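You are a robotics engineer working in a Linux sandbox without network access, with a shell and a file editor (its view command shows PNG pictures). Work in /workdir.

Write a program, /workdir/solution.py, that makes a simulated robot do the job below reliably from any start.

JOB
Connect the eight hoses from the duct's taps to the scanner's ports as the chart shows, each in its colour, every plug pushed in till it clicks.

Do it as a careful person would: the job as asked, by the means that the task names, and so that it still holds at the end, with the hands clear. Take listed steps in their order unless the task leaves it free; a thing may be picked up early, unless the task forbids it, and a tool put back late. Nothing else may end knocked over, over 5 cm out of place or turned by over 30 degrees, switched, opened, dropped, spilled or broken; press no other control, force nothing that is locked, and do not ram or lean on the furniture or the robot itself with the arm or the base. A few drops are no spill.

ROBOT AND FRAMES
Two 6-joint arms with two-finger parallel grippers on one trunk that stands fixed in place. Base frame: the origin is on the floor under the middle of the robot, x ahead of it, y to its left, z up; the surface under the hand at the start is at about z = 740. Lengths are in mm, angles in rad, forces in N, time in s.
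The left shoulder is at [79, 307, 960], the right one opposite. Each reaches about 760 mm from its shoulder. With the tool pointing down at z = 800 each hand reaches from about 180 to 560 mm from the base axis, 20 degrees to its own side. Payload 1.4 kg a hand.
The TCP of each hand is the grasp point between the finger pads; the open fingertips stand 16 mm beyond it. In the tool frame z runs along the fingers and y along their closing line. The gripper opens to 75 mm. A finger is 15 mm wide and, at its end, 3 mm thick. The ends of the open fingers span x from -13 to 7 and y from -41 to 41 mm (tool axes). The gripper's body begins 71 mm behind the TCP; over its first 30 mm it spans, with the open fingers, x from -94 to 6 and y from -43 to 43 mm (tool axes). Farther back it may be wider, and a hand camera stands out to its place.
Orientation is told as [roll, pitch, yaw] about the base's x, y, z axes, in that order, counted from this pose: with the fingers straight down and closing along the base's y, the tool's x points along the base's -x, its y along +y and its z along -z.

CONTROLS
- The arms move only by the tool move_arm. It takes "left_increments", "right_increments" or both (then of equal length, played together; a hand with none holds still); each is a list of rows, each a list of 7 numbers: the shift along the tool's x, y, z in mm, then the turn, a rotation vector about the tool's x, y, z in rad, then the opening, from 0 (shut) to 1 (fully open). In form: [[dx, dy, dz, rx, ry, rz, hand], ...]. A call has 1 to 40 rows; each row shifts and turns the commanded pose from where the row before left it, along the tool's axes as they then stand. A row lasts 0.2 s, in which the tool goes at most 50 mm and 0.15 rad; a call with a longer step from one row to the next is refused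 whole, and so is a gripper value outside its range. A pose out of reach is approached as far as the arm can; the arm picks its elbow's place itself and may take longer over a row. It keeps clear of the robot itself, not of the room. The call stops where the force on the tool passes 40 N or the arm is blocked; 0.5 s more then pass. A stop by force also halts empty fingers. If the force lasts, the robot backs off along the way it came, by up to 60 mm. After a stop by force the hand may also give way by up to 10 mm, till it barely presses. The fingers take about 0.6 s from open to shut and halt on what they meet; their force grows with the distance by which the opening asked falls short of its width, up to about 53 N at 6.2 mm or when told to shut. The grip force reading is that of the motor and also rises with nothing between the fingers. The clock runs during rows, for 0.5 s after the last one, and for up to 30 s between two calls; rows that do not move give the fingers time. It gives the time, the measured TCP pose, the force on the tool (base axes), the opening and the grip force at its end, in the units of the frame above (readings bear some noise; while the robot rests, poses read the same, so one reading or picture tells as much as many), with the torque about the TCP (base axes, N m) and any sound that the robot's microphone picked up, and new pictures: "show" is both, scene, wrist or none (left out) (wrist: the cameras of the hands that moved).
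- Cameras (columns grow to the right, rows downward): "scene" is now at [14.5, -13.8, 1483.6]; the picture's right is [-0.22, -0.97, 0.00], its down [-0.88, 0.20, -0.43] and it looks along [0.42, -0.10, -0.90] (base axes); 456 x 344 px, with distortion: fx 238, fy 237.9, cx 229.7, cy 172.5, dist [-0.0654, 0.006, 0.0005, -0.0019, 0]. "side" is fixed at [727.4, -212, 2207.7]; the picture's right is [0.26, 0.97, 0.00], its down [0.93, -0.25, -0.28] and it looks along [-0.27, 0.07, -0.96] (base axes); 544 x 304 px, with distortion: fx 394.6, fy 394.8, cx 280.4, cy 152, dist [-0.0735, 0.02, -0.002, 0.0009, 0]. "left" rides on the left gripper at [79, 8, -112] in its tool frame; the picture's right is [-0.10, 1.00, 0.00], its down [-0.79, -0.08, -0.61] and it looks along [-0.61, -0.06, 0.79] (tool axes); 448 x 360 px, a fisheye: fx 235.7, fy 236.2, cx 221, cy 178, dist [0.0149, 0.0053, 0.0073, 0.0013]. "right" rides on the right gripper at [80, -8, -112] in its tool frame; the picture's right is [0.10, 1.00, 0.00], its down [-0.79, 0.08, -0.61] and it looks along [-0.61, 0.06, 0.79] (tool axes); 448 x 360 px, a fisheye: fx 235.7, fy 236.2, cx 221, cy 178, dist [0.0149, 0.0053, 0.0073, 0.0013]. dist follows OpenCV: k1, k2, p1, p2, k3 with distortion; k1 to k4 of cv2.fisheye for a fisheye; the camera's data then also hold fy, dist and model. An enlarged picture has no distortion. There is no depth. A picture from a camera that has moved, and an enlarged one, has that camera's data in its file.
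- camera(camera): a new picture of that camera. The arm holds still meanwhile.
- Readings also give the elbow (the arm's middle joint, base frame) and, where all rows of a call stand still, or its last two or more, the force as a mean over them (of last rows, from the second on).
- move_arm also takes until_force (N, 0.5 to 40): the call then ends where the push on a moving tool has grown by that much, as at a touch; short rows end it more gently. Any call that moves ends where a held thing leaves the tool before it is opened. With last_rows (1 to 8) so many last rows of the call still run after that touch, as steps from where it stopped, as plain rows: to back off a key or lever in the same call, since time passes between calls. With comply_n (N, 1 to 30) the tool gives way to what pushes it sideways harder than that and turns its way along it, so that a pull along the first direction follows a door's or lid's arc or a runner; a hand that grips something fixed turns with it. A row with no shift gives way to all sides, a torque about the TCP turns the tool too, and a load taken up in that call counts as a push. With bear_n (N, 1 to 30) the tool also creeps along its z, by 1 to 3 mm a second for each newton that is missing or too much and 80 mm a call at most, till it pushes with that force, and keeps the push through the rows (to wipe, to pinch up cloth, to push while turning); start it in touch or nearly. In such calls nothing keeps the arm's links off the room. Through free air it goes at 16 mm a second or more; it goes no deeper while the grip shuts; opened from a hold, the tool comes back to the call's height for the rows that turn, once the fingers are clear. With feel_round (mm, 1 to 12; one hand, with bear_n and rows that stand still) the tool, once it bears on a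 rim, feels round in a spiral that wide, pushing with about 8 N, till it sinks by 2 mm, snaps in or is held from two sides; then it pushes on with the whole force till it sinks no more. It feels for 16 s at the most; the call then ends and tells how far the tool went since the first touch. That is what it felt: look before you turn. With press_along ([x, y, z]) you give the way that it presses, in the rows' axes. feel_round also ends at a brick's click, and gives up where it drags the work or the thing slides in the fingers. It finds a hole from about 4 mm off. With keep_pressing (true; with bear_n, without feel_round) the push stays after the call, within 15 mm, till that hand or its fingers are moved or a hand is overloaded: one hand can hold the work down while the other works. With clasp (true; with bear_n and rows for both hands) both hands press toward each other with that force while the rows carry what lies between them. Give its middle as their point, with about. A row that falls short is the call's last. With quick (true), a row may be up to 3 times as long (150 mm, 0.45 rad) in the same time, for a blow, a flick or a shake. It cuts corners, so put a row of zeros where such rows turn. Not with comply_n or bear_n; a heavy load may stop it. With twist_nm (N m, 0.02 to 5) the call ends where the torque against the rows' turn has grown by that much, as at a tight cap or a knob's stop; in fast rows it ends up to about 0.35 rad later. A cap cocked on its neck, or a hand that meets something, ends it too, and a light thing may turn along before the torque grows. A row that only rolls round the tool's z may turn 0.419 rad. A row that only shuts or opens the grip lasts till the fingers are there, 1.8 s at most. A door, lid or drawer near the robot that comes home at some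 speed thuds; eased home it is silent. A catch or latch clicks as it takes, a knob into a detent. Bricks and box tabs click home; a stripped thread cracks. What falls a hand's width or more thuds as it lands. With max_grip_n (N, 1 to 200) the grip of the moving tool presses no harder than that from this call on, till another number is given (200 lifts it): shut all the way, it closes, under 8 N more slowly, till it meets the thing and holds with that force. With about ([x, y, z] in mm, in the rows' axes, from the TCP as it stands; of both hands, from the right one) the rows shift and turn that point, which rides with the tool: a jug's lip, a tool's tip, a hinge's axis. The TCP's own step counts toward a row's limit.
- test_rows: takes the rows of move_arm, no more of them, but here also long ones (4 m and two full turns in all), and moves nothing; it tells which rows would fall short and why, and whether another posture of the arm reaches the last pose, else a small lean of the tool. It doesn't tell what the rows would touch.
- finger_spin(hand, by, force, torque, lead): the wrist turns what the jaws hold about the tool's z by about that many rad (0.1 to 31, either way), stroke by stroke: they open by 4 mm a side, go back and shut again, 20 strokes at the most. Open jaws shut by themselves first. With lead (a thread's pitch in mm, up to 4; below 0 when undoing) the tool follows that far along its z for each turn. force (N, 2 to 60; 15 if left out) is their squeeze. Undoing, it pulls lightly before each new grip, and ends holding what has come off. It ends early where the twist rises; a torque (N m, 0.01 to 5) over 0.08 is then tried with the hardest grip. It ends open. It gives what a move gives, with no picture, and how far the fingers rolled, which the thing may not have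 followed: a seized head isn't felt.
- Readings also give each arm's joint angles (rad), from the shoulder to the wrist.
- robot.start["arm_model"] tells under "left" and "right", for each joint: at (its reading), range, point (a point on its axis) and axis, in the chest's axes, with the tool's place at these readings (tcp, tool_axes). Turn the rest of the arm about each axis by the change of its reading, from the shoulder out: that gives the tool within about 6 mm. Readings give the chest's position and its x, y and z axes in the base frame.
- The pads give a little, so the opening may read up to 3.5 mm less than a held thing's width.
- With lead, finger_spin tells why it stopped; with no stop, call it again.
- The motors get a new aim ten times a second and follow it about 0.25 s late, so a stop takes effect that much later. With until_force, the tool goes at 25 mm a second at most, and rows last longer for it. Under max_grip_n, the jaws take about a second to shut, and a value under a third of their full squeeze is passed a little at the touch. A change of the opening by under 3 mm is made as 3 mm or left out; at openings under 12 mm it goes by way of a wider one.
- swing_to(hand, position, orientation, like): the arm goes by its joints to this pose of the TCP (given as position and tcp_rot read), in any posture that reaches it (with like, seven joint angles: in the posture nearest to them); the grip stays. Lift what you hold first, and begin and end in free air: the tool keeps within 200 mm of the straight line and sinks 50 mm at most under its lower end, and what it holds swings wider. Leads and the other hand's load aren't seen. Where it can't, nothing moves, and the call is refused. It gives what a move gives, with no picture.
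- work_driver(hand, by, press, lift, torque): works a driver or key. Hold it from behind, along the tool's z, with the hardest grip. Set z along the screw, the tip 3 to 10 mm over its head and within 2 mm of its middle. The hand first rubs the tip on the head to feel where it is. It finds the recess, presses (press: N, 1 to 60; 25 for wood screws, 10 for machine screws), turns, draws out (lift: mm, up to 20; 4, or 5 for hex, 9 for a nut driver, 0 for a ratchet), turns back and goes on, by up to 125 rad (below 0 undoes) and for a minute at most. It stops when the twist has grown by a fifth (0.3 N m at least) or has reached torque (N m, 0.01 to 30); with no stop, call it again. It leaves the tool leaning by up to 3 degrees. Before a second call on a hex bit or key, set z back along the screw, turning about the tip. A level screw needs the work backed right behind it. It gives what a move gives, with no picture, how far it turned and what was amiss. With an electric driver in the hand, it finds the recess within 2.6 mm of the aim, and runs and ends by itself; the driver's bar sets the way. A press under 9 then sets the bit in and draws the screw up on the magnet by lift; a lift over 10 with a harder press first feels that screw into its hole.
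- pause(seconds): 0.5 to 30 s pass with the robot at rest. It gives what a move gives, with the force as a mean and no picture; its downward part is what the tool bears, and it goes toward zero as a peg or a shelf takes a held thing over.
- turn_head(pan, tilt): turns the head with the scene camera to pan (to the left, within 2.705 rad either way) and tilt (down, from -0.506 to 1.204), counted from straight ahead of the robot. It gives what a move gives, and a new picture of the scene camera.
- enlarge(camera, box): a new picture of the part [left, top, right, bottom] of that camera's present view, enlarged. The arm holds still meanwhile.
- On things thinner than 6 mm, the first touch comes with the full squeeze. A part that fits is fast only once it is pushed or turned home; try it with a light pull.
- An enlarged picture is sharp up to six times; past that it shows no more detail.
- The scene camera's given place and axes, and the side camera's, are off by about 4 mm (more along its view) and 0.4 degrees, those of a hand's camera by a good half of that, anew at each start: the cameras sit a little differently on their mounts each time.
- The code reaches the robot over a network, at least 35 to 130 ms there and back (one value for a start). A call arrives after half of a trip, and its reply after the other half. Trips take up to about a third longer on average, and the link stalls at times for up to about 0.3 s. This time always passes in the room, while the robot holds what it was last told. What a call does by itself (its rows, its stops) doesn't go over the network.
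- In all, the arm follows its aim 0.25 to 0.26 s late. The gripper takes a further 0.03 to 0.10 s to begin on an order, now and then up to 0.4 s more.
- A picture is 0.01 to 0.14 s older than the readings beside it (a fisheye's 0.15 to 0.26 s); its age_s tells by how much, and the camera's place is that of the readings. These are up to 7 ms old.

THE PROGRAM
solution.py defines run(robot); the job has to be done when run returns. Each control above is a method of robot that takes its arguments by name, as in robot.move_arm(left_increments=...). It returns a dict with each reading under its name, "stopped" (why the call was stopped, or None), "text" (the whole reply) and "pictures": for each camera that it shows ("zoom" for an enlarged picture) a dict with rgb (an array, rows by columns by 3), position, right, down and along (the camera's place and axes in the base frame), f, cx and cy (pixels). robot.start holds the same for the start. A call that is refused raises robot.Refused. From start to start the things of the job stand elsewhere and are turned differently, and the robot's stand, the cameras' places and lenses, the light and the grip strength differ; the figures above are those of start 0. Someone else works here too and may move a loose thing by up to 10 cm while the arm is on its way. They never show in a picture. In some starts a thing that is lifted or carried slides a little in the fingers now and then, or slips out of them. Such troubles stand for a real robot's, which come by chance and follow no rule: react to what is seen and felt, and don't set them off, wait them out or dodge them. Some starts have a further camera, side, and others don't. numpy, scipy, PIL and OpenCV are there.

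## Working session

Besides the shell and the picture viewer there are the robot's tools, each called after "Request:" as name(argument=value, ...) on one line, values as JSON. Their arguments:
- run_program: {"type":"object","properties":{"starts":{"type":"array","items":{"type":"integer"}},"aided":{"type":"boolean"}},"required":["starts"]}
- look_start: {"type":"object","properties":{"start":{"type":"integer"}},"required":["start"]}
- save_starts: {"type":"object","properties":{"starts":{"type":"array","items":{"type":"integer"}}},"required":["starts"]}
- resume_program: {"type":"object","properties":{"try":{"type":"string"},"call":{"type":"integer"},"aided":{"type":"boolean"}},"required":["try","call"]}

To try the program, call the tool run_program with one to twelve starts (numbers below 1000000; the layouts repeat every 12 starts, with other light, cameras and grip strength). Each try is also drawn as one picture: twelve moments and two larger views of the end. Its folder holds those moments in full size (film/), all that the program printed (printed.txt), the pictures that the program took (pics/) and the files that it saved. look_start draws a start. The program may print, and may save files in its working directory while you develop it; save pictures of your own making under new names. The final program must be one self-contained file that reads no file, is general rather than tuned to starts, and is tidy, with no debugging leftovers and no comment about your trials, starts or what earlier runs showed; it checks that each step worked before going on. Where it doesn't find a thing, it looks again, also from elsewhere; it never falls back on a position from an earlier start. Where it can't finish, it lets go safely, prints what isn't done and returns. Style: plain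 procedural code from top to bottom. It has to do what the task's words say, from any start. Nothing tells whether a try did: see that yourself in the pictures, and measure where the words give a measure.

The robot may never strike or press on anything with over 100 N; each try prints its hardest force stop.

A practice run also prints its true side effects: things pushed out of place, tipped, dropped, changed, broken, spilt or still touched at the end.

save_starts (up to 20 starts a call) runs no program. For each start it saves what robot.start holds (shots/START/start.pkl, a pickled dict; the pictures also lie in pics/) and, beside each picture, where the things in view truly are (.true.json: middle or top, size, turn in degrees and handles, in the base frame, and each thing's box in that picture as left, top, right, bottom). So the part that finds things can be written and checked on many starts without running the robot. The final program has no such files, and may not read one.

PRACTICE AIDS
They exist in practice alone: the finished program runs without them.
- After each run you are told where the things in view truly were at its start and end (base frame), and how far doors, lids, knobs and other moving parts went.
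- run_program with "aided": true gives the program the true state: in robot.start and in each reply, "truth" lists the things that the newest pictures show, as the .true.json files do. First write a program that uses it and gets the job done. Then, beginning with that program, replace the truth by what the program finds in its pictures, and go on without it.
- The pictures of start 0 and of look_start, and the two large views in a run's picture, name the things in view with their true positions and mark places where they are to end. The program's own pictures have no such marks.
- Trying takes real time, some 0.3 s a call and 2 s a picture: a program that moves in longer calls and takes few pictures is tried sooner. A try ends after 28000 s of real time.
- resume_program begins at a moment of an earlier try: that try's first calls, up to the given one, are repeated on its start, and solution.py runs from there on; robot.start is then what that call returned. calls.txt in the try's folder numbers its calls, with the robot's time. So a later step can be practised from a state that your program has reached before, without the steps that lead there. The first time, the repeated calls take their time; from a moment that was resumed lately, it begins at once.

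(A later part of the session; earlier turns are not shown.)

```bash
cd /workdir; d=$(ls -d runs/* | tail -1); grep -v "holes\|fit \|chart" $d/out.txt | cut -c1-200; tail -5 $d/printed.txt
```

```text
   2    2.0 mount left [ 0.92 -3.61  2.08] [0.98 0.97 1.05]
   3    2.0 mount right [-0.68  2.31 -0.99] [0.95 0.98 1.08]
   6    6.5 rig score 0.155 [ 384. -152.  740.]
  11    6.5 [('A', '3', 'red'), ('E', '7', 'blue'), ('B', '1', 'red'), ('F', '4', 'blue'), ('C', '5', 'red'), ('G', '8', 'blue'), ('D', '2', 'red'), ('H', '6', 'blue')]
  17    9.5 choices (348 102: 0.6) (439 76: 0.8) (308 114: 0.8) (471 185: 1.3) (509 204: 4.7)
  20   18.1 near [([352.0, 105.0, 750.0], np.float64(3.7))]
  22   20.0 lying l [354. 108. 751.] pin 3.5 y 0.3 dep 31.0 th 55.9 side 0.0 roll 1 mis 0.00 q 0.87 w 32.0
  24   21.6 lying l [353. 108. 750.] pin 6.9 y 0.5 dep 13.4 th 56.2 side -0.0 roll 1 mis 0.00 q 0.89 w 32.0
  27   25.1 held l [353. 108. 859.] pin 6.7 y -0.1 dep 13.2 th 56.1 side -0.4 roll 1 mis 0.15 q 0.88 w 14.0
  29   35.3 checkpoint
  31   39.4 hanging r [363. -69. 990.] pin 36.9 y -40.0 dep 60.1 th 48.1 side -12.2 roll 26 mis 0.05 q 0.00 w 75.0
  33   42.0 hanging r [364. -75. 991.] pin 12.7 y -1.5 dep 55.6 th 55.3 side 1.0 roll -27 mis 0.03 q 0.00 w 40.0
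  35   43.8 hanging r [364. -68. 989.] pin 5.1 y 1.1 dep 34.5 th 59.0 side 0.5 roll -28 mis 0.02 q 0.97 w 40.0
  37   46.3 hanging r [364. -64. 986.] pin 7.8 y 2.3 dep 9.3 th 52.5 side -0.2 roll -28 mis 0.02 q 0.87 w 40.0
  39   48.4 held r [365. -65. 987.] pin 8.0 y 0.8 dep 9.2 th 52.3 side -0.4 roll -29 mis 0.05 q 0.83 w 13.0
  39   48.4 checkpoint
  40   51.7 []
```

```bash
cd /workdir && ls && wc -l src/*.py && cat src/p1_geom.py src/p2_motion.py
```

```text
dev
montage.py
pics
runs
shots
solution.py
src
start0
tmp
   53 src/dev.py
  134 src/p1_geom.py
  270 src/p2_motion.py
  142 src/p3_rig.py
  188 src/p4_plugs.py
   72 src/p5_plates.py
  134 src/p6_grips.py
  121 src/p7_table.py
 1114 total
"""Connects the eight test hoses from the duct's taps to the scanner's ports.

The head camera finds the rig and reads the chart. One hand picks a hose up by a plug, the other
takes the plug that hangs down, and each hand aims its plug by its own camera and pushes it home.
Lengths are in mm, angles in rad unless a name or comment says degrees.
"""
import itertools

import cv2
import numpy as np
from scipy.optimize import linear_sum_assignment
from scipy.spatial.transform import Rotation

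SIDE = {"left": 1, "right": -1}
OTHER = {"left": "right", "right": "left"}
UP = np.array([0.0, 0.0, 1.0])
TABLE = 740.0

# The rig, in its own frame: origin on the table under the middle of the port row, x toward the duct.
PORTS = {str(i + 1): np.array([0.0, 147.0 - 42 * i, 40.0]) for i in range(8)}
TAPS = {name: np.array([168.0, y, 108.0])
        for name, y in zip("ABCDEFGH", (175, 135, 95, 55, -55, -95, -135, -175))}
HOLES = {**PORTS, **TAPS}
# The flat tops that hold the holes: the holes' names and the bounds in x and y.
PLATES = {"scanner": ("12345678", (-42, 16, -171, 171)),
          "red": ("ABCD", (138.5, 178, 39, 191)),
          "blue": ("EFGH", (138.5, 178, -191, -39))}


# ---------------------------------------------------------------- geometry

def unit(v):
    v = np.asarray(v, float)
    return v / np.linalg.norm(v)


def turn(vector):
    """Rotation matrix of a rotation vector."""
    return cv2.Rodrigues(np.asarray(vector, float))[0]


def turn_vector(matrix):
    return Rotation.from_matrix(matrix).as_rotvec()


def turn_onto(a, b):
    """The smallest rotation that takes direction a to direction b."""
    axis = np.cross(a, b)
    return turn(axis / max(np.linalg.norm(axis), 1e-9) * np.arctan2(np.linalg.norm(axis), np.dot(a, b)))


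def angle_between(a, b):
    """In degrees."""
    return np.degrees(np.arctan2(np.linalg.norm(np.cross(a, b)), np.dot(a, b)))


def level(degrees):
    """The horizontal direction with this bearing."""
    return np.array([np.cos(np.radians(degrees)), np.sin(np.radians(degrees)), 0.0])


def tool_axes(heading, tilt):
    """Tool axes with the fingers leaning by tilt toward heading (degrees); the camera is on the other side."""
    return turn(UP * np.radians(heading)) @ turn([0, -np.radians(tilt), 0]) @ np.diag([-1.0, 1.0, -1.0])


def camera_axes(pic):
    return np.array([pic["right"], pic["down"], pic["along"]], float).T


def project(pic, points):
    """Pixels at which a picture shows these points."""
    c = (np.asarray(points, float) - np.asarray(pic["position"], float)) @ camera_axes(pic)
    k = pic.get("dist")
    if pic.get("model") == "fisheye":
        r = np.maximum(np.hypot(c[..., 0], c[..., 1]), 1e-9)
        t = np.arctan2(r, c[..., 2])
        scale = t * (1 + k[0] * t**2 + k[1] * t**4 + k[2] * t**6 + k[3] * t**8) / r
        x, y = c[..., 0] * scale, c[..., 1] * scale
    else:
        depth = np.maximum(c[..., 2], 1e-3)
        x, y = c[..., 0] / depth, c[..., 1] / depth
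        if k is not None:
            r2 = np.minimum(x * x + y * y, 3.0)
            radial = 1 + k[0] * r2 + k[1] * r2**2 + k[4] * r2**3
            x, y = (x * radial + 2 * k[2] * x * y + k[3] * (r2 + 2 * x * x),
                    y * radial + 2 * k[3] * x * y + k[2] * (r2 + 2 * y * y))
    return np.stack([pic["f"] * x + pic["cx"], pic.get("fy", pic["f"]) * y + pic["cy"]], -1)


def sight_line(pic, pixel):
    """Direction in which an enlarged (undistorted) picture looks at this pixel."""
    x, y = (pixel[0] - pic["cx"]) / pic["f"], (pixel[1] - pic["cy"]) / pic.get("fy", pic["f"])
    return unit(camera_axes(pic) @ [x, y, 1.0])


def sample(image, pixels):
    """The image's values at these pixels (rows by columns by 2); zero outside."""
    pixels = np.clip(pixels, -9999, 9999).astype(np.float32)
    return cv2.remap(image.astype(np.float32), pixels[..., 0], pixels[..., 1], cv2.INTER_LINEAR)


def grid(bounds, step, z):
    """Points of a level plane; rows run along x and columns along y."""
    x, y = np.meshgrid(np.arange(bounds[0], bounds[1] + step / 2, step),
                       np.arange(bounds[2], bounds[3] + step / 2, step), indexing="ij")
    return np.stack([x, y, np.full_like(x, z, dtype=float)], -1)


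def placed(frame, points):
    """Points given in a frame (origin, axes), in the base frame."""
    return frame[0] + np.asarray(points, float) @ frame[1].T


def solve(residuals, x, scale, pull, rounds=10):
    """Gauss-Newton from x. Residuals well over scale count for little; pull draws x toward zero."""
    for _ in range(rounds):
        here = residuals(x)
        slopes = np.array([(residuals(x + d) - here) / 0.02 for d in np.eye(len(x)) * 0.02])
        weighted = slopes / (1 + (here / scale)**2) / len(here)
        step = np.linalg.solve(weighted @ slopes.T + pull**2 * np.eye(len(x)), weighted @ here + pull**2 * x)
        x = x - step / max(abs(step).max(), 1)
        if abs(step).max() < 0.01:
            break
    return x


def blur(image, sigma):
    return cv2.GaussianBlur(image, (0, 0), sigma)


def disc(diameter):
    return cv2.getStructuringElement(cv2.MORPH_ELLIPSE, (diameter, diameter))


# ---------------------------------------------------------------- the arms

# Joints, in this order: bearing, shoulder, elbow bend, wrist pitch, wrist yaw, roll.
LOW = np.array([-2.5, -1.53, 0.15, -1.53, -1.53, -2.05])
HIGH = np.array([2.5, 2.05, 2.81, 1.53, 1.53, 2.05])
UPPER_ARM, FOREARM, WRIST_LINK, WRIST_TO_TCP = 263.9, 252.1, 74.0, np.array([44.0, 0.0, 166.3])
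STIFFNESS = np.array([80.0, 80.0, 80.0, 10.0, 10.0, 10.0])          # N m per rad
FRICTION = np.array([0.0045, 0.009, 0.008, 0.010, 0.006, 0.006])    # lead at which a joint starts to move

LINK = {}     # the robot and its newest readings
STATE = {}    # what the program has commanded and found out


class Trouble(Exception):
    """A step has failed."""


def call(control, **arguments):
    reply = getattr(LINK["robot"], control)(**arguments)
    dev_call(control, arguments, reply)  # DEV
    if "left_position" in reply:
        LINK["readings"] = reply
    return reply


def reading(hand, name):
    return LINK["readings"][f"{hand}_{name}"]


def pose(hand):
    """The measured place and axes of the tool."""
    axes = Rotation.from_euler("xyz", reading(hand, "tcp_rot")).as_matrix() @ np.diag([-1.0, 1.0, -1.0])
    return np.array(reading(hand, "position"), float), axes


def arm_base(hand):
    return np.array([60.0, 300.0 * SIDE[hand], 960.0])


def arm_pose(hand, q):
    """The tool's place and axes at these joint angles."""
    ahead = level(np.degrees(q[0]))
    pitch = q[1] + q[2] + q[3] + 0.24
    upper, fore, link, normal = (np.sin(a) * ahead + np.cos(a) * UP
                                 for a in (q[1], q[1] + q[2], pitch, pitch - np.pi / 2))
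    z = np.cos(q[4]) * link + np.sin(q[4]) * np.array([-ahead[1], ahead[0], 0.0])
    x = -turn(-z * q[5]) @ normal
    axes = np.column_stack([x, np.cross(z, x), z])
    wrist = arm_base(hand) + 20 * ahead + UPPER_ARM * upper + FOREARM * fore + WRIST_LINK * link
    return wrist + axes @ WRIST_TO_TCP, axes


def arm_joints(hand, position, axes):
    """The joint angles for a tool pose; out of reach, the elbow comes out straight."""
    wrist = position - axes @ WRIST_TO_TCP - arm_base(hand)
    bearing = np.arctan2(wrist[1], wrist[0])
    ahead = level(np.degrees(bearing))
    z = axes[:, 2]
    pitch = np.arctan2(z @ ahead, z[2]) % (2 * np.pi)
    out, high = wrist @ ahead - 20 - WRIST_LINK * np.sin(pitch), wrist[2] - WRIST_LINK * np.cos(pitch)
    bend = np.arccos(np.clip((out**2 + high**2 - UPPER_ARM**2 - FOREARM**2) / (2 * UPPER_ARM * FOREARM), -1, 1))
    shoulder = np.arctan2(out, high) - np.arctan2(FOREARM * np.sin(bend), UPPER_ARM + FOREARM * np.cos(bend))
    normal = np.sin(pitch) * UP - np.cos(pitch) * ahead
    yaw = np.arcsin(np.clip(z[1] * ahead[0] - z[0] * ahead[1], -1, 1))
    roll = np.arctan2(-normal @ axes[:, 1], -normal @ axes[:, 0])
    return np.array([bearing, shoulder, bend, pitch - shoulder - bend - 0.24, yaw, roll])


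def joints(hand):
    return arm_joints(hand, *pose(hand))


def slack(hand, position, axes):
    """How far the nearest joint is from its limit in this pose; below zero it is out of reach."""
    q = arm_joints(hand, position, axes)
    return min((q - LOW).min(), (HIGH - q).min())


def jacobian(hand, q, point):
    """How a point that rides with the tool moves, in mm per rad of each joint (3 by 6)."""
    position, axes = arm_pose(hand, q)
    local = axes.T @ (point - position)
    return np.column_stack([(placed(arm_pose(hand, q + d), local) - point) / 1e-4 for d in np.eye(6) * 1e-4])


def play(aims, **options):
    """Leads the commanded joints of one or both hands through lists of aims, one row each if they are near."""
    poses = {hand: [arm_pose(hand, STATE["aim"][hand])] for hand in aims}
    for k in range(len(next(iter(aims.values())))):
        before = {hand: aims[hand][k - 1] if k else STATE["aim"][hand] for hand in aims}
        parts = 1
        for hand in aims:
            (p0, r0), (p1, r1) = poses[hand][-1], arm_pose(hand, aims[hand][k])
            size = max(np.linalg.norm(p1 - p0) / 42, np.linalg.norm(turn_vector(r0.T @ r1)) / 0.13)
            parts = max(parts, int(np.ceil(size)))
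        for hand in aims:
            poses[hand] += [arm_pose(hand, q) for q in np.linspace(before[hand], aims[hand][k], parts + 1)[1:]]
    rows = {hand: [[*map(float, r0.T @ (p1 - p0)), *map(float, turn_vector(r0.T @ r1)), STATE["opening"][hand]]
                   for (p0, r0), (p1, r1) in zip(poses[hand], poses[hand][1:])] for hand in aims}
    for first in range(0, len(next(iter(rows.values()))), 40):
        reply = call("move_arm", **{f"{hand}_increments": rows[hand][first:first + 40] for hand in aims}, **options)
        if reply["stopped"]:
            break
    for hand in aims:
        STATE["aim"][hand] = joints(hand) if reply["stopped"] else aims[hand][-1]
    return reply


def move(goals, speed=170.0, **options):
    """Moves hands straight to their goals (place, axes), each joint's command leading by its friction and sag."""
    if min(slack(hand, *goal) for hand, goal in goals.items()) < 0:
        raise Trouble("a place is out of reach")
    starts = {hand: pose(hand) for hand in goals}
    turns = {hand: turn_vector(starts[hand][1].T @ goals[hand][1]) for hand in goals}
    length = max(max(np.linalg.norm(goals[hand][0] - starts[hand][0]), 300 * np.linalg.norm(turns[hand]))
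                 for hand in goals)
    shares = np.linspace(0, 1, int(length / (0.2 * speed)) + 2)
    aims, begins, ways = {}, {}, {}
    for hand, (position, axes) in starts.items():
        path = np.array([arm_joints(hand, position + s * (goals[hand][0] - position), axes @ turn(s * turns[hand]))
                         for s in shares])
        if (path[1:] < LOW).any() or (path[1:] > HIGH).any() or abs(np.diff(path, axis=0)).max() > 0.5:
            path = np.linspace(path[0], path[-1], len(shares))
        way = np.clip(np.diff(path, axis=0) / 0.001, -1, 1)
        aims[hand] = list(np.clip(path[1:] + STATE["sag"][hand] + way * FRICTION, LOW, HIGH))
        aims[hand] += aims[hand][-1:] * 2
        begins[hand], ways[hand] = path[0], way[-1]
    reply = play(aims, **options)
    for hand in goals:
        if not reply["stopped"]:
            note_sag(hand, begins[hand], ways[hand])
        dev_move(hand, goals[hand])  # DEV
    return reply


def note_sag(hand, before, way):
    """Learns from a move by how much the joints rest off their command, friction aside."""
    q = joints(hand)
    lag = STATE["aim"][hand] - q
    sag = STATE["sag"][hand]
    moved = (abs(q - before) > 0.003) & (abs(way) == 1)
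    sag = np.where(moved, sag + 0.7 * (lag - way * FRICTION - sag), np.clip(sag, lag - FRICTION, lag + FRICTION))
    STATE["sag"][hand] = np.clip(sag, -0.06, 0.06)


def grip(hand, opening):
    """Sets the fingers' opening (mm) and returns the width that they come to."""
    STATE["opening"][hand] = opening / 75
    play({hand: [STATE["aim"][hand]]})
    return reading(hand, "grip_width")


def arm_bearing(hand, position):
    """The bearing (degrees) of a place from the arm's base."""
    away = position - arm_base(hand)
    return np.degrees(np.arctan2(away[1], away[0]))


def in_line(hand, position, tilt, roll=0.0):
    """A pose in which the tool leans away from the arm's base by tilt and is rolled clockwise by roll (degrees)."""
    position = np.array(position, float)
    return position, tool_axes(arm_bearing(hand, position), tilt) @ turn(UP * np.radians(roll))


def rise(hand, height):
    """The pose straight above the present one, as near to this height as the arm reaches."""
    position, axes = pose(hand)
    lifts = [lift for lift in np.arange(height - position[2], 0, -10) if slack(hand, position + UP * lift, axes) > 0.05]
    return position + UP * max(lifts, default=0.0), axes


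def park(*hands):
    """Takes hands up and out to their sides, out of the head camera's view."""
    lifts = {hand: rise(hand, 990) for hand in hands if pose(hand)[0][2] < 960}
    if lifts:
        move(lifts)
    move({hand: (np.array([250.0, 500.0 * SIDE[hand], 1020.0]), tool_axes(25 * SIDE[hand], 15)) for hand in hands})


# ---------------------------------------------------------------- taking pictures

def turn_head(pan, tilt):
    STATE["head"] = call("turn_head", pan=float(pan), tilt=float(tilt))["pictures"]["scene"]
    return balanced("scene", STATE["head"])


def balanced(camera, pic):
    """A picture without its camera's colour cast and mounting error."""
    shift = pose(camera)[1] @ STATE["mount error"][camera] if camera in SIDE else 0.0
    return {**pic, "rgb": pic["rgb"] * STATE["gains"][camera], "position": np.array(pic["position"], float) + shift}


def hand_camera(hand):
    """The hand camera's data where the hand now is, without a picture."""
    position, axes = pose(hand)
    lens, place, mount = STATE["mount"][hand]
    right, down, along = (axes @ mount).T
    return {**lens, "position": position + axes @ (place + STATE["mount error"][hand]),
            "right": right, "down": down, "along": along}


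def close_up(camera, points, margin=0.0):
    """An enlarged picture that holds these points with a margin (mm) round them."""
    view = STATE["head"] if camera == "scene" else hand_camera(camera)
    full = np.array(view["rgb"].shape[1::-1], float)
    shape = full / full[0] if camera == "scene" else np.ones(2)
    points = np.reshape(points, (-1, 1, 3)) + margin * np.r_[camera_axes(view).T[:2], -camera_axes(view).T[:2]]
    pixels = np.clip(project(view, points.reshape(-1, 3)), 0, full)
    size = shape * min(max(full[0] / 6, *(np.ptp(pixels, axis=0) / shape)), (full / shape).min())
    corner = np.clip((pixels.min(0) + pixels.max(0) - size) / 2, 0, full - size)
    reply = call("enlarge", camera=camera, box=[int(v) for v in (*corner, *(corner + size))])
    return balanced(camera, reply["pictures"]["zoom"])


def note_cast(camera, pic):
    """Takes the light parts of a picture, which are mostly table, for grey."""
    pixels = pic["rgb"].reshape(-1, 3).astype(np.float32)
    light = pixels[(pixels.sum(1) >= np.percentile(pixels.sum(1), 50)) & (pixels.max(1) < 250)]
    grey = np.median(light / light.mean(1, keepdims=True), axis=0) if len(light) > 100 else np.ones(3)
    STATE["gains"][camera] = STATE["gains"][camera] / np.clip(grey, 0.8, 1.2).astype(np.float32)


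def calibrate(hand):
    """Finds where a hand's camera truly sits from its view of the open fingertips against the table."""
    tool, tip = pose(hand), np.array([5.0, 39.5, 16.0])
    pic = close_up(hand, placed(tool, [tip, tip * (1, -1, 1)]), 19)
    note_cast(hand, pic)
    wedge = np.ones((70, 70), np.float32)
    cv2.fillPoly(wedge, [np.array([[45, 15], [53, 17], [62, 57], [61, 70], [3, 70], [39, 18]])], 0)
    window = tip + grid((-15, 15, -15, 15), 0.2, 0)[..., :2] @ [[-0.82, 0, -0.57], [0, -1, 0]] + (-4, 2, -3)
    across, sums = [], []
    for side in ((1, 1, 1), (1, -1, 1)):
        bright = sample(pic["rgb"].max(axis=2), project(pic, placed(tool, window * side)))
        dark = np.percentile(bright[bright > 0], 12)
        cell, score = peak(cv2.matchTemplate(np.clip(bright, dark, 1.5 * dark + 20), blur(wedge, 1.5),
                                             cv2.TM_CCOEFF_NORMED))
        if score < 0.6:
            return False
        seen = placed(tool, sample(window, (cell[::-1] + (45, 15))[None, None])[0, 0] * side)
        ray = tool[1].T @ unit(seen - pic["position"])
        across.append(np.eye(3) - np.outer(ray, ray))
        sums.append(across[-1] @ (tip * side))
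    error = np.linalg.solve(sum(across), sum(sums)) - STATE["mount"][hand][1]
    log("mount", hand, error, STATE["gains"][hand])  # DEV
    if np.linalg.norm(error) < 10:
        STATE["mount error"][hand] = error
    return np.linalg.norm(error) < 10


def begin(robot):
    """Takes the robot over and calibrates its cameras."""
    LINK.update(robot=robot, readings=robot.start)
    STATE.update({"aim": {}, "sag": {}, "opening": {}, "mount": {}, "mount error": {}, "held": {},
                  "gains": {camera: np.ones(3, np.float32) for camera in ("scene", *SIDE)},
                  "done": [], "failed at": []})
    note_cast("scene", robot.start["pictures"]["scene"])
    for hand in SIDE:
        position, axes = pose(hand)
        pic = robot.start["pictures"][hand]
        STATE["aim"][hand] = joints(hand)
        STATE["sag"][hand] = np.zeros(6)
        STATE["opening"][hand] = 1.0
        STATE["mount"][hand] = (pic, axes.T @ (pic["position"] - position), axes.T @ camera_axes(pic))
        STATE["mount error"][hand] = np.zeros(3)
    hands = list(SIDE)
    for x, y in ((340, 430), (300, 480), (380, 400)):
        if hands:
            move({hand: in_line(hand, (x, y * SIDE[hand], 950), 0) for hand in hands})
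        hands = [hand for hand in hands if not calibrate(hand)]
```

```bash
cd /workdir && cat src/p3_rig.py src/p4_plugs.py
```

```text
# ---------------------------------------------------------------- the rig and the chart

def tint(rgb, colour):
    """How strongly each pixel has a hose colour, whatever its brightness: 0 for grey, about 0.6 for a plug."""
    r, g, b = np.moveaxis(rgb.astype(np.float32), -1, 0)
    if colour == "red":
        return (r - g - abs(g - b)) / (r + g + 20)
    return (np.minimum(b - r, 2.5 * (b - g))) / (b + r + 20)


def whiteness(rgb):
    return rgb.min(axis=2).astype(np.float32)


def spot_rig(pic):
    """The rig's frame in a plain head picture: a red and a blue block behind a dark box. None if it isn't there."""
    layers = [(np.clip(tint(pic["rgb"], colour) / 0.4, 0, 1), colour) for colour in ("red", "blue")]
    layers.append((np.clip(1.6 - 1.6 * pic["rgb"].max(axis=2) / np.percentile(pic["rgb"].max(axis=2), 70), 0, 1),
                   "scanner"))
    best = (0.0, None)
    for yaw in range(-21, 22, 3):
        axes = turn(UP * np.radians(yaw))
        origins = placed((UP * TABLE, axes), grid((120, 620, -440, 440), 4, 0))
        score = 1.0
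        for layer, plate in layers:
            names, (x0, x1, y0, y1) = PLATES[plate]
            middle = axes @ [(x0 + x1) / 2, (y0 + y1) / 2, HOLES[names[0]][2]]
            top = sample(layer, project(pic, origins + middle))
            size = np.array([y1 - y0, x1 - x0], int) // 4
            inner, outer = cv2.blur(top, tuple(size)), cv2.blur(top, tuple(size + 12))
            rim = (outer * np.prod(size + 12) - inner * np.prod(size)) / (np.prod(size + 12) - np.prod(size))
            score = score * np.maximum(inner - rim, 0)
        if score.max() > best[0]:
            best = (score.max(), (origins.reshape(-1, 3)[score.argmax()], axes))
    log("rig score", best[0], best[1] and best[1][0])  # DEV
    return best[1] if best[0] > 0.02 else None


def head_view(points, rows, columns):
    """What the head camera sees at a grid of points, pieced together from so many enlarged pictures."""
    strips = []
    for strip in np.array_split(points, rows):
        tiles = []
        for tile in np.array_split(strip, columns, axis=1):
            pic = close_up("scene", tile[::len(tile) - 1, ::tile.shape[1] - 1])
            tiles.append(sample(pic["rgb"], project(pic, tile)))
        strips.append(np.hstack(tiles))
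    return np.vstack(strips)


def peak(score):
    """Row and column of the highest score, to a fraction of a pixel, and that score."""
    r, c = np.unravel_index(score[1:-1, 1:-1].argmax(), np.subtract(score.shape, 2))
    lines = score[r:r + 3, c + 1], score[r + 1, c:c + 3]
    fraction = [np.clip((b - a) / max(4 * m - 2 * a - 2 * b, 1e-9), -1, 1) for a, m, b in lines]
    return np.add((r + 1, c + 1), fraction), score[r + 1, c + 1]


def study_plate(rig, plate):
    """Finds a plate's holes in enlarged pictures; returns the frame that fits them and the plate's look."""
    names, bounds = PLATES[plate]
    holes = np.array([HOLES[name] for name in names])
    area = np.add(bounds, (-18, 18, -18, 18))
    white = whiteness(head_view(placed(rig, grid(area, 0.5, holes[0, 2])), 1, len(names) // 4))
    radius = np.linalg.norm(grid((-7, 7, -7, 7), 0.5, 0), axis=2)
    ring = blur(np.select([radius < 3.2, radius < 4.1], [0.0, 1.0], 0.4).astype(np.float32), 1.0)
    score = np.pad(cv2.matchTemplate(white, ring, cv2.TM_CCOEFF_NORMED), 14)
    cells = ((holes[:, :2] - area[::2]) * 2).astype(int)
    spread = cv2.dilate(score, disc(7))
    cells += peak(sum(spread[r - 32:r + 33, c - 32:c + 33] for r, c in cells))[0].astype(int) - 32
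    cells = np.clip(cells, 8, np.subtract(score.shape, 9))
    peaks = [peak(score[r - 8:r + 9, c - 8:c + 9]) for r, c in cells]
    log(plate, "holes", np.round([p[1] for p in peaks], 2))  # DEV
    if min(p[1] for p in peaks) < 0.3:
        raise Trouble(f"the holes of the {plate} plate are not all in view")
    found = (cells - 8 + [p[0] for p in peaks]) / 2 + area[::2]
    known, seen = holes[:, :2] @ [1, 1j], found @ [1, 1j]
    factor, offset = np.polyfit(known, seen, 1)
    log("   fit", abs(factor), np.degrees(np.angle(factor)), np.round(abs(factor * known + offset - seen), 2))  # DEV
    where = grid(bounds, 0.5, 0)[..., :2] @ [1, 1j] * factor + offset - area[::2] @ [1, 1j]
    look = sample(white, 2 * np.stack([where.imag, where.real], -1))
    axes = rig[1] @ turn(UP * np.angle(factor))
    middle = placed(rig, [*found.mean(0), holes[0, 2]])
    return (middle - axes @ holes.mean(0), axes), look


def glyphs(white, heights):
    """The white signs of such heights (pixels) in an upright picture: (row, column, shape) of each."""
    white = np.clip(white, 0, 255).astype(np.uint8)
    mask = cv2.threshold(white, 0, 1, cv2.THRESH_OTSU)[1]
    _, labels, boxes, _ = cv2.connectedComponentsWithStats(mask, connectivity=4)
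    signs = []
    for label, (x, y, w, h, size) in enumerate(boxes):
        if label and heights[0] <= h <= heights[1] and 0.2 * h < w < 1.4 * h and size > 0.25 * w * h:
            shape = blur(cv2.resize((labels[y:y + h, x:x + w] == label).astype(np.float32), (24, 24)), 1.2).ravel()
            signs.append((y + h / 2, x + w / 2, unit(shape - shape.mean() + 1e-6)))
    return signs


def read_chart(rig):
    """The chart's rows as (tap, port, colour); its signs are compared with those printed beside the holes."""
    known = {}
    for plate, (names, bounds) in PLATES.items():
        for name in names:
            row, column = ((HOLES[name][:2] - bounds[::2]) * 2).astype(int)
            signs = glyphs(STATE["look"][plate][2:row - 10, max(column - 32, 2):column + 30][::-1, ::-1], (16, 70))
            if not signs:
                raise Trouble(f"the sign of hole {name} is not in view")
            known[name] = min(signs, key=lambda sign: abs(sign[1] - 30))[2]
    board = placed((np.array([288.0, 0, 40]), turn([0, np.radians(-69), 0])), grid((20, 290, -220, 220), 1, 0))
    rgb = head_view(placed(rig, board), 1, 1)[::-1, ::-1]
    letters, digits = [], []
    for row, column, shape in glyphs(whiteness(rgb), (24, 48)):
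        tile = rgb[max(int(row) - 18, 0):int(row) + 18, max(int(column) - 20, 0):int(column) + 20]
        shares = {colour: (tint(tile, colour) > 0.25).mean() for colour in ("red", "blue")}
        colour = max(shares, key=shares.get)
        (letters if shares[colour] > 0.25 else digits).append((row, column, shape, colour))
    if len(letters) != len(TAPS) or len(digits) != len(PORTS):
        raise Trouble("the chart is not wholly in view")
    taps, ports = ([list(names)[k] for k in linear_sum_assignment(
        [[-sign[2] @ known[name] for name in names] for sign in signs])[1]]
        for signs, names in ((letters, TAPS), (digits, PORTS)))
    log("chart", np.round([s[2] @ known[n] for s, n in zip(letters + digits, taps + ports)], 2))  # DEV
    apart = [[5 * abs(d[0] - l[0]) + (d[1] - l[1] if d[1] > l[1] else 9999) ** 1.1 for d in digits] for l in letters]
    return [(taps[i], ports[j], letters[i][3]) for i, j in zip(*linear_sum_assignment(apart))]


def study_rig():
    """Finds the rig, keeps the frame and look of each plate, and returns the chart's rows."""
    trouble = Trouble("the rig is not in view")
    for pan, tilt in ((0, 0.95), (0.3, 0.85), (-0.3, 0.85), (0, 1.1), (0, 0.7)):
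        rig = spot_rig(turn_head(pan, tilt))
        if rig is not None:
            try:
                studied = {plate: study_plate(rig, plate) for plate in PLATES}
                STATE["frame"] = {plate: frame for plate, (frame, _) in studied.items()}
                STATE["look"] = {plate: look for plate, (_, look) in studied.items()}
                return read_chart(STATE["frame"]["scanner"])
            except Trouble as error:
                trouble = error
    raise trouble

# ---------------------------------------------------------------- seeing plugs

def around(x, radius, degrees):
    return np.array([x, radius * np.cos(np.radians(degrees)), radius * np.sin(np.radians(degrees))])


def prism(sections, sides=12):
    """Corners of a solid about the x axis, from its (x, radius) sections."""
    return np.array([around(x, radius, 360 * k / sides) for x, radius in sections for k in range(sides)])


# A plug in its own frame: origin in the middle of the coloured six-sided body, x toward the pin, a flat facing z.
BODY = prism([(-11.0, 7.0), (-10.0, 8.0), (10.0, 8.0), (11.0, 7.0)], 6)
COLLAR = prism([(11.0, 5.8), (12.5, 5.8)])
PIN = prism([(12.5, 3.0), (23.6, 3.0), (25.0, 2.1)])
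CONE = prism([(-11.0, 4.5), (-14.0, 4.5), (-20.0, 3.0)])
STUB = prism([(-20.0, 2.25), (-28.0, 2.25)])
TIP = np.array([25.0, 0.0, 0.0])
LYING = TABLE + 7.0


def plug_axes(pin, facing):
    """Axes of a plug with this pin direction and one flat turned as near as may be to facing."""
    side = unit(np.cross(facing, pin))
    return np.column_stack([unit(pin), side, np.cross(unit(pin), side)])


def colour_share(rgb, colour):
    """From 0 to 1: whether each pixel shows a hose colour."""
    return np.clip((tint(rgb, colour) - 0.12) / 0.2, 0, 1)


def shrunk(pic, factor):
    """A picture with fewer pixels."""
    factor = min(factor, 1.0)
    rgb = cv2.resize(pic["rgb"], None, fx=factor, fy=factor, interpolation=cv2.INTER_AREA)
    return {**pic, "rgb": rgb, "f": pic["f"] * factor,
            "cx": (pic["cx"] + 0.5) * factor - 0.5, "cy": (pic["cy"] + 0.5) * factor - 0.5}


def outside(pic, points, pixels):
    """How far pixels lie outside the outline of a convex solid; below zero inside it."""
    flat = project(pic, points)
    hull = flat[cv2.convexHull(flat.astype(np.float32), returnPoints=False).ravel()]
    edges = np.roll(hull, -1, axis=0) - hull
    normals = edges[:, ::-1] * (1, -1) / np.maximum(np.linalg.norm(edges, axis=1), 1e-9)[:, None]
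    return (pixels @ normals.T - (hull * normals).sum(1)).max(1)


def drawn(pic, plug, pixels, soft):
    """Where a plug in this pose would show its colour."""
    def cover(part):
        return 0.5 - 0.5 * np.tanh(outside(pic, placed(plug, part), pixels) / soft)
    body, stub = cover(BODY), cover(STUB)
    end_on = (np.asarray(pic["position"]) - plug[0]) @ plug[1][:, 0]
    if end_on > 11:
        body *= (1 - cover(COLLAR)) * (1 - cover(PIN))
    elif end_on < -11:
        body *= 1 - cover(CONE)
    return np.maximum(body, stub if end_on < 0 else stub * (1 - cover(CONE)))


def fit_plug(pic, share, guesses, spread):
    """The plug pose near the best of the guesses that explains the coloured pixels, and its misfit.

    spread is how far the pose may stray from the guess: along the picture's axes (mm), then about the plug's (degrees).
    """
    scale = pic["f"] / ((guesses[0][0] - pic["position"]) @ camera_axes(pic)[:, 2])
    every = np.argwhere(np.ones_like(share))[:, ::-1]
    near = every[np.linalg.norm(every - project(pic, guesses[0][0]), axis=1) < 30 * scale]
    near = near[::len(near) // 2500 + 1]
    seen = blur(share, scale)[near[:, 1], near[:, 0]]
    guess = min(guesses, key=lambda plug: np.sum((drawn(pic, plug, near, 1.3 * scale) - seen) ** 2))

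    def posed(x):
        return guess[0] + camera_axes(pic) @ (x * spread)[:3], guess[1] @ turn(np.radians(x * spread)[3:])

    x = np.zeros(6)
    for soft in (1.5 * scale, max(0.4 * scale, 0.9)):
        edge = np.min([outside(pic, placed(posed(x), part), every) for part in (BODY, PIN, CONE, STUB)], axis=0)
        pixels = every[(edge < 2.5 * soft) & (edge > -max(4 * soft, 4 * scale))]
        pixels = pixels[::len(pixels) // 2500 + 1]
        if len(pixels) < 50:
            return guess, 1.0
        seen = blur(share, 0.75 * soft)[pixels[:, 1], pixels[:, 0]]
        x = solve(lambda x: drawn(pic, posed(x), pixels, soft) - seen, x, 0.4, 0.02)
    plug = posed(x)
    pixels = every[np.minimum(outside(pic, placed(plug, BODY), every) - 1.5 * scale,
                              outside(pic, placed(plug, np.r_[PIN, STUB]), every)) < 0]
    error = abs(drawn(pic, plug, pixels, 0.9) - share[pixels[:, 1], pixels[:, 0]])
    return plug, float(np.mean(error)) if len(error) > 50 else 1.0


def plug_edges(pic, plug):
    """Short pieces of the edges that a camera sees of a plug between the fingers: their ends in the plug's frame."""
    eye = (pic["position"] - plug[0]) @ plug[1]
    front = np.degrees(np.arctan2(eye[2], eye[1]))
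    pieces = []
    for (x0, r0), (x1, r1) in (((13, 3), (15.2, 3)), ((15.2, 3), (17.4, 3)), ((20.6, 3), (23.3, 3)),
                               ((11.4, 5.8), (12.3, 5.8)), ((-11.7, 4.5), (-13.6, 4.5)), ((-15, 4.25), (-19, 3.25))):
        pieces += [(around(x0, r0, front + side), around(x1, r1, front + side)) for side in (-88, 88)]
    for x, radius in ((25, 2.1), (23.6, 3), (12.5, 5.8), (-20, 3)):
        pieces += [(around(x, radius, front + a), around(x, radius, front + a + 40)) for a in (-60, -20, 20)]
    for corner in range(0, 360, 60):
        if np.cos(np.radians(corner - front)) > 0.65:
            pieces += [(around(x, 8, corner), around(x + 4.5, 8, corner)) for x in (-9, -4.5, 0, 4.5)]
        if np.cos(np.radians(corner + 30 - front)) > 0.3:
            for x, radius in ((-11, 7), (-10, 8), (10, 8), (11, 7)):
                marks_along = np.linspace(around(x, radius, corner), around(x, radius, corner + 60), 9)
                pieces += [(marks_along[1], marks_along[4]), (marks_along[4], marks_along[7])]
    return np.array(pieces)


def refine_plug(pic, plug, spread):
    """Lays a plug's edges on those of the picture; returns the pose and how well they meet (0 to 1)."""
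    scale = pic["f"] / np.linalg.norm(plug[0] - pic["position"])
    image = blur(np.sqrt(np.maximum(pic["rgb"], 0).astype(np.float32) + 4), 0.7)

    def posed(x):
        return plug[0] + camera_axes(pic) @ (x * spread)[:3], plug[1] @ turn(np.radians(x * spread)[3:])

    x = np.zeros(6)
    for reach in (0.8, 0.6, 0.4, 0.3, 0.25):
        pieces = plug_edges(pic, posed(x))
        ends = project(pic, placed(posed(x), pieces))
        along = ends[:, 1] - ends[:, 0]
        normals = along[:, ::-1] * (1, -1) / np.linalg.norm(along, axis=1)[:, None]
        offsets = np.linspace(-2, 2, 61) * reach * scale
        lines = ends[:, 0, None] + normals[:, None] * offsets[:, None]
        profiles = np.mean([sample(image, lines + s * along[:, None]) for s in np.linspace(0, 1, 9)], axis=0)
        slopes = np.linalg.norm(np.gradient(profiles, offsets, axis=1), axis=2)
        crest = (slopes >= np.roll(slopes, 1, 1)) & (slopes >= np.roll(slopes, -1, 1))
        best = (crest * np.sqrt(slopes) * np.exp(-0.5 * (offsets / (reach * scale))**2)).argmax(1)
        weights = np.minimum(slopes[np.arange(len(best)), best] * scale / 2, 1)
        targets = ends.mean(1) + normals * offsets[best, None]

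        def gaps(x):
            return ((project(pic, placed(posed(x), pieces.mean(1))) - targets) * normals).sum(1) / scale

        x = solve(lambda x: weights * gaps(x), x, 0.35 * reach, 0.015, rounds=4)
    STATE["edges"] = pieces, gaps(x), weights, targets, normals  # DEV
    return posed(x), float(np.mean(weights * np.exp(-0.5 * (gaps(x) / 0.12)**2)))


def lumps(share, radius):
    """Middles (pixels) and half widths of the coloured patches that are thicker than twice this radius."""
    depth = cv2.distanceTransform(np.pad(share > 0.5, 1).astype(np.uint8), cv2.DIST_L2, 5)[1:-1, 1:-1]
    smooth = blur(depth, 0.7 * radius)
    tops = (smooth == cv2.dilate(smooth, disc(2 * int(1.5 * radius) + 1))) & (depth > radius)
    return [(np.array([c, r], float), depth[r, c]) for r, c in np.argwhere(tops)]


def sharpened(pic, plug, depths=(-4, 0, 4), leans=(0,)):
    """The best edge fit from starts that are shifted along the view (mm) and leant toward it (degrees)."""
    view = unit(plug[0] - pic["position"])
    starts = [(plug[0] + view * depth + plug[1][:, 0] * shift,
               turn(unit(np.cross(view, plug[1][:, 0])) * np.radians(lean)) @ plug[1] @ turn([np.radians(roll), 0, 0]))
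              for depth, lean, shift, roll in itertools.product(depths, leans, (-0.7, 0.7), (-20, 0, 20))]
    spread = [2, 2, 5, 8, 6, 3]
    return refine_plug(pic, max((refine_plug(pic, start, spread) for start in starts), key=lambda fit: fit[1])[0], spread)


def lying_plugs(pic, share, spread):
    """The plugs that lie on the table in a picture, each with its misfit."""
    found = []
    for pixel, _ in lumps(share, 4.8 * pic["f"] / (pic["position"][2] - LYING) * max(-pic["along"][2], 0.5)):
        ray = sight_line(pic, pixel)
        if ray[2] < -0.3:
            middle = pic["position"] + ray * (LYING - pic["position"][2]) / ray[2]
            guesses = [(middle, plug_axes(level(bearing), UP)) for bearing in range(0, 360, 12)]
            found.append(fit_plug(pic, share, guesses, spread))
    return [(plug, misfit) for plug, misfit in found if misfit < 0.27]


def hanging_plugs(pic, share, expected, reach):
    """The plugs that hang within reach (mm) of a place in a picture, each with its misfit."""
    found = []
    along = camera_axes(pic)[:, 2]
    for pixel, half_width in lumps(share, 5.5 * pic["f"] / ((expected - pic["position"]) @ along + reach)):
        ray = sight_line(pic, pixel)
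        middle = pic["position"] + ray / (ray @ along) * pic["f"] * 7.4 / half_width
        if np.linalg.norm(middle - expected) < reach + 25:
            across = unit(np.cross(ray, UP))
            guesses = [(middle, plug_axes(turn(np.radians(ray * swing + across * lean)) @ -UP, ray) @ turn([roll, 0, 0]))
                       for swing in range(-60, 61, 12) for lean in (-18, 0, 18) for roll in (0, np.pi / 6)]
            found.append(fit_plug(pic, share, guesses, [4, 4, 15, 15, 15, 15]))
    return [(plug, misfit) for plug, misfit in found if misfit < 0.27 and np.linalg.norm(plug[0] - expected) < reach]
```

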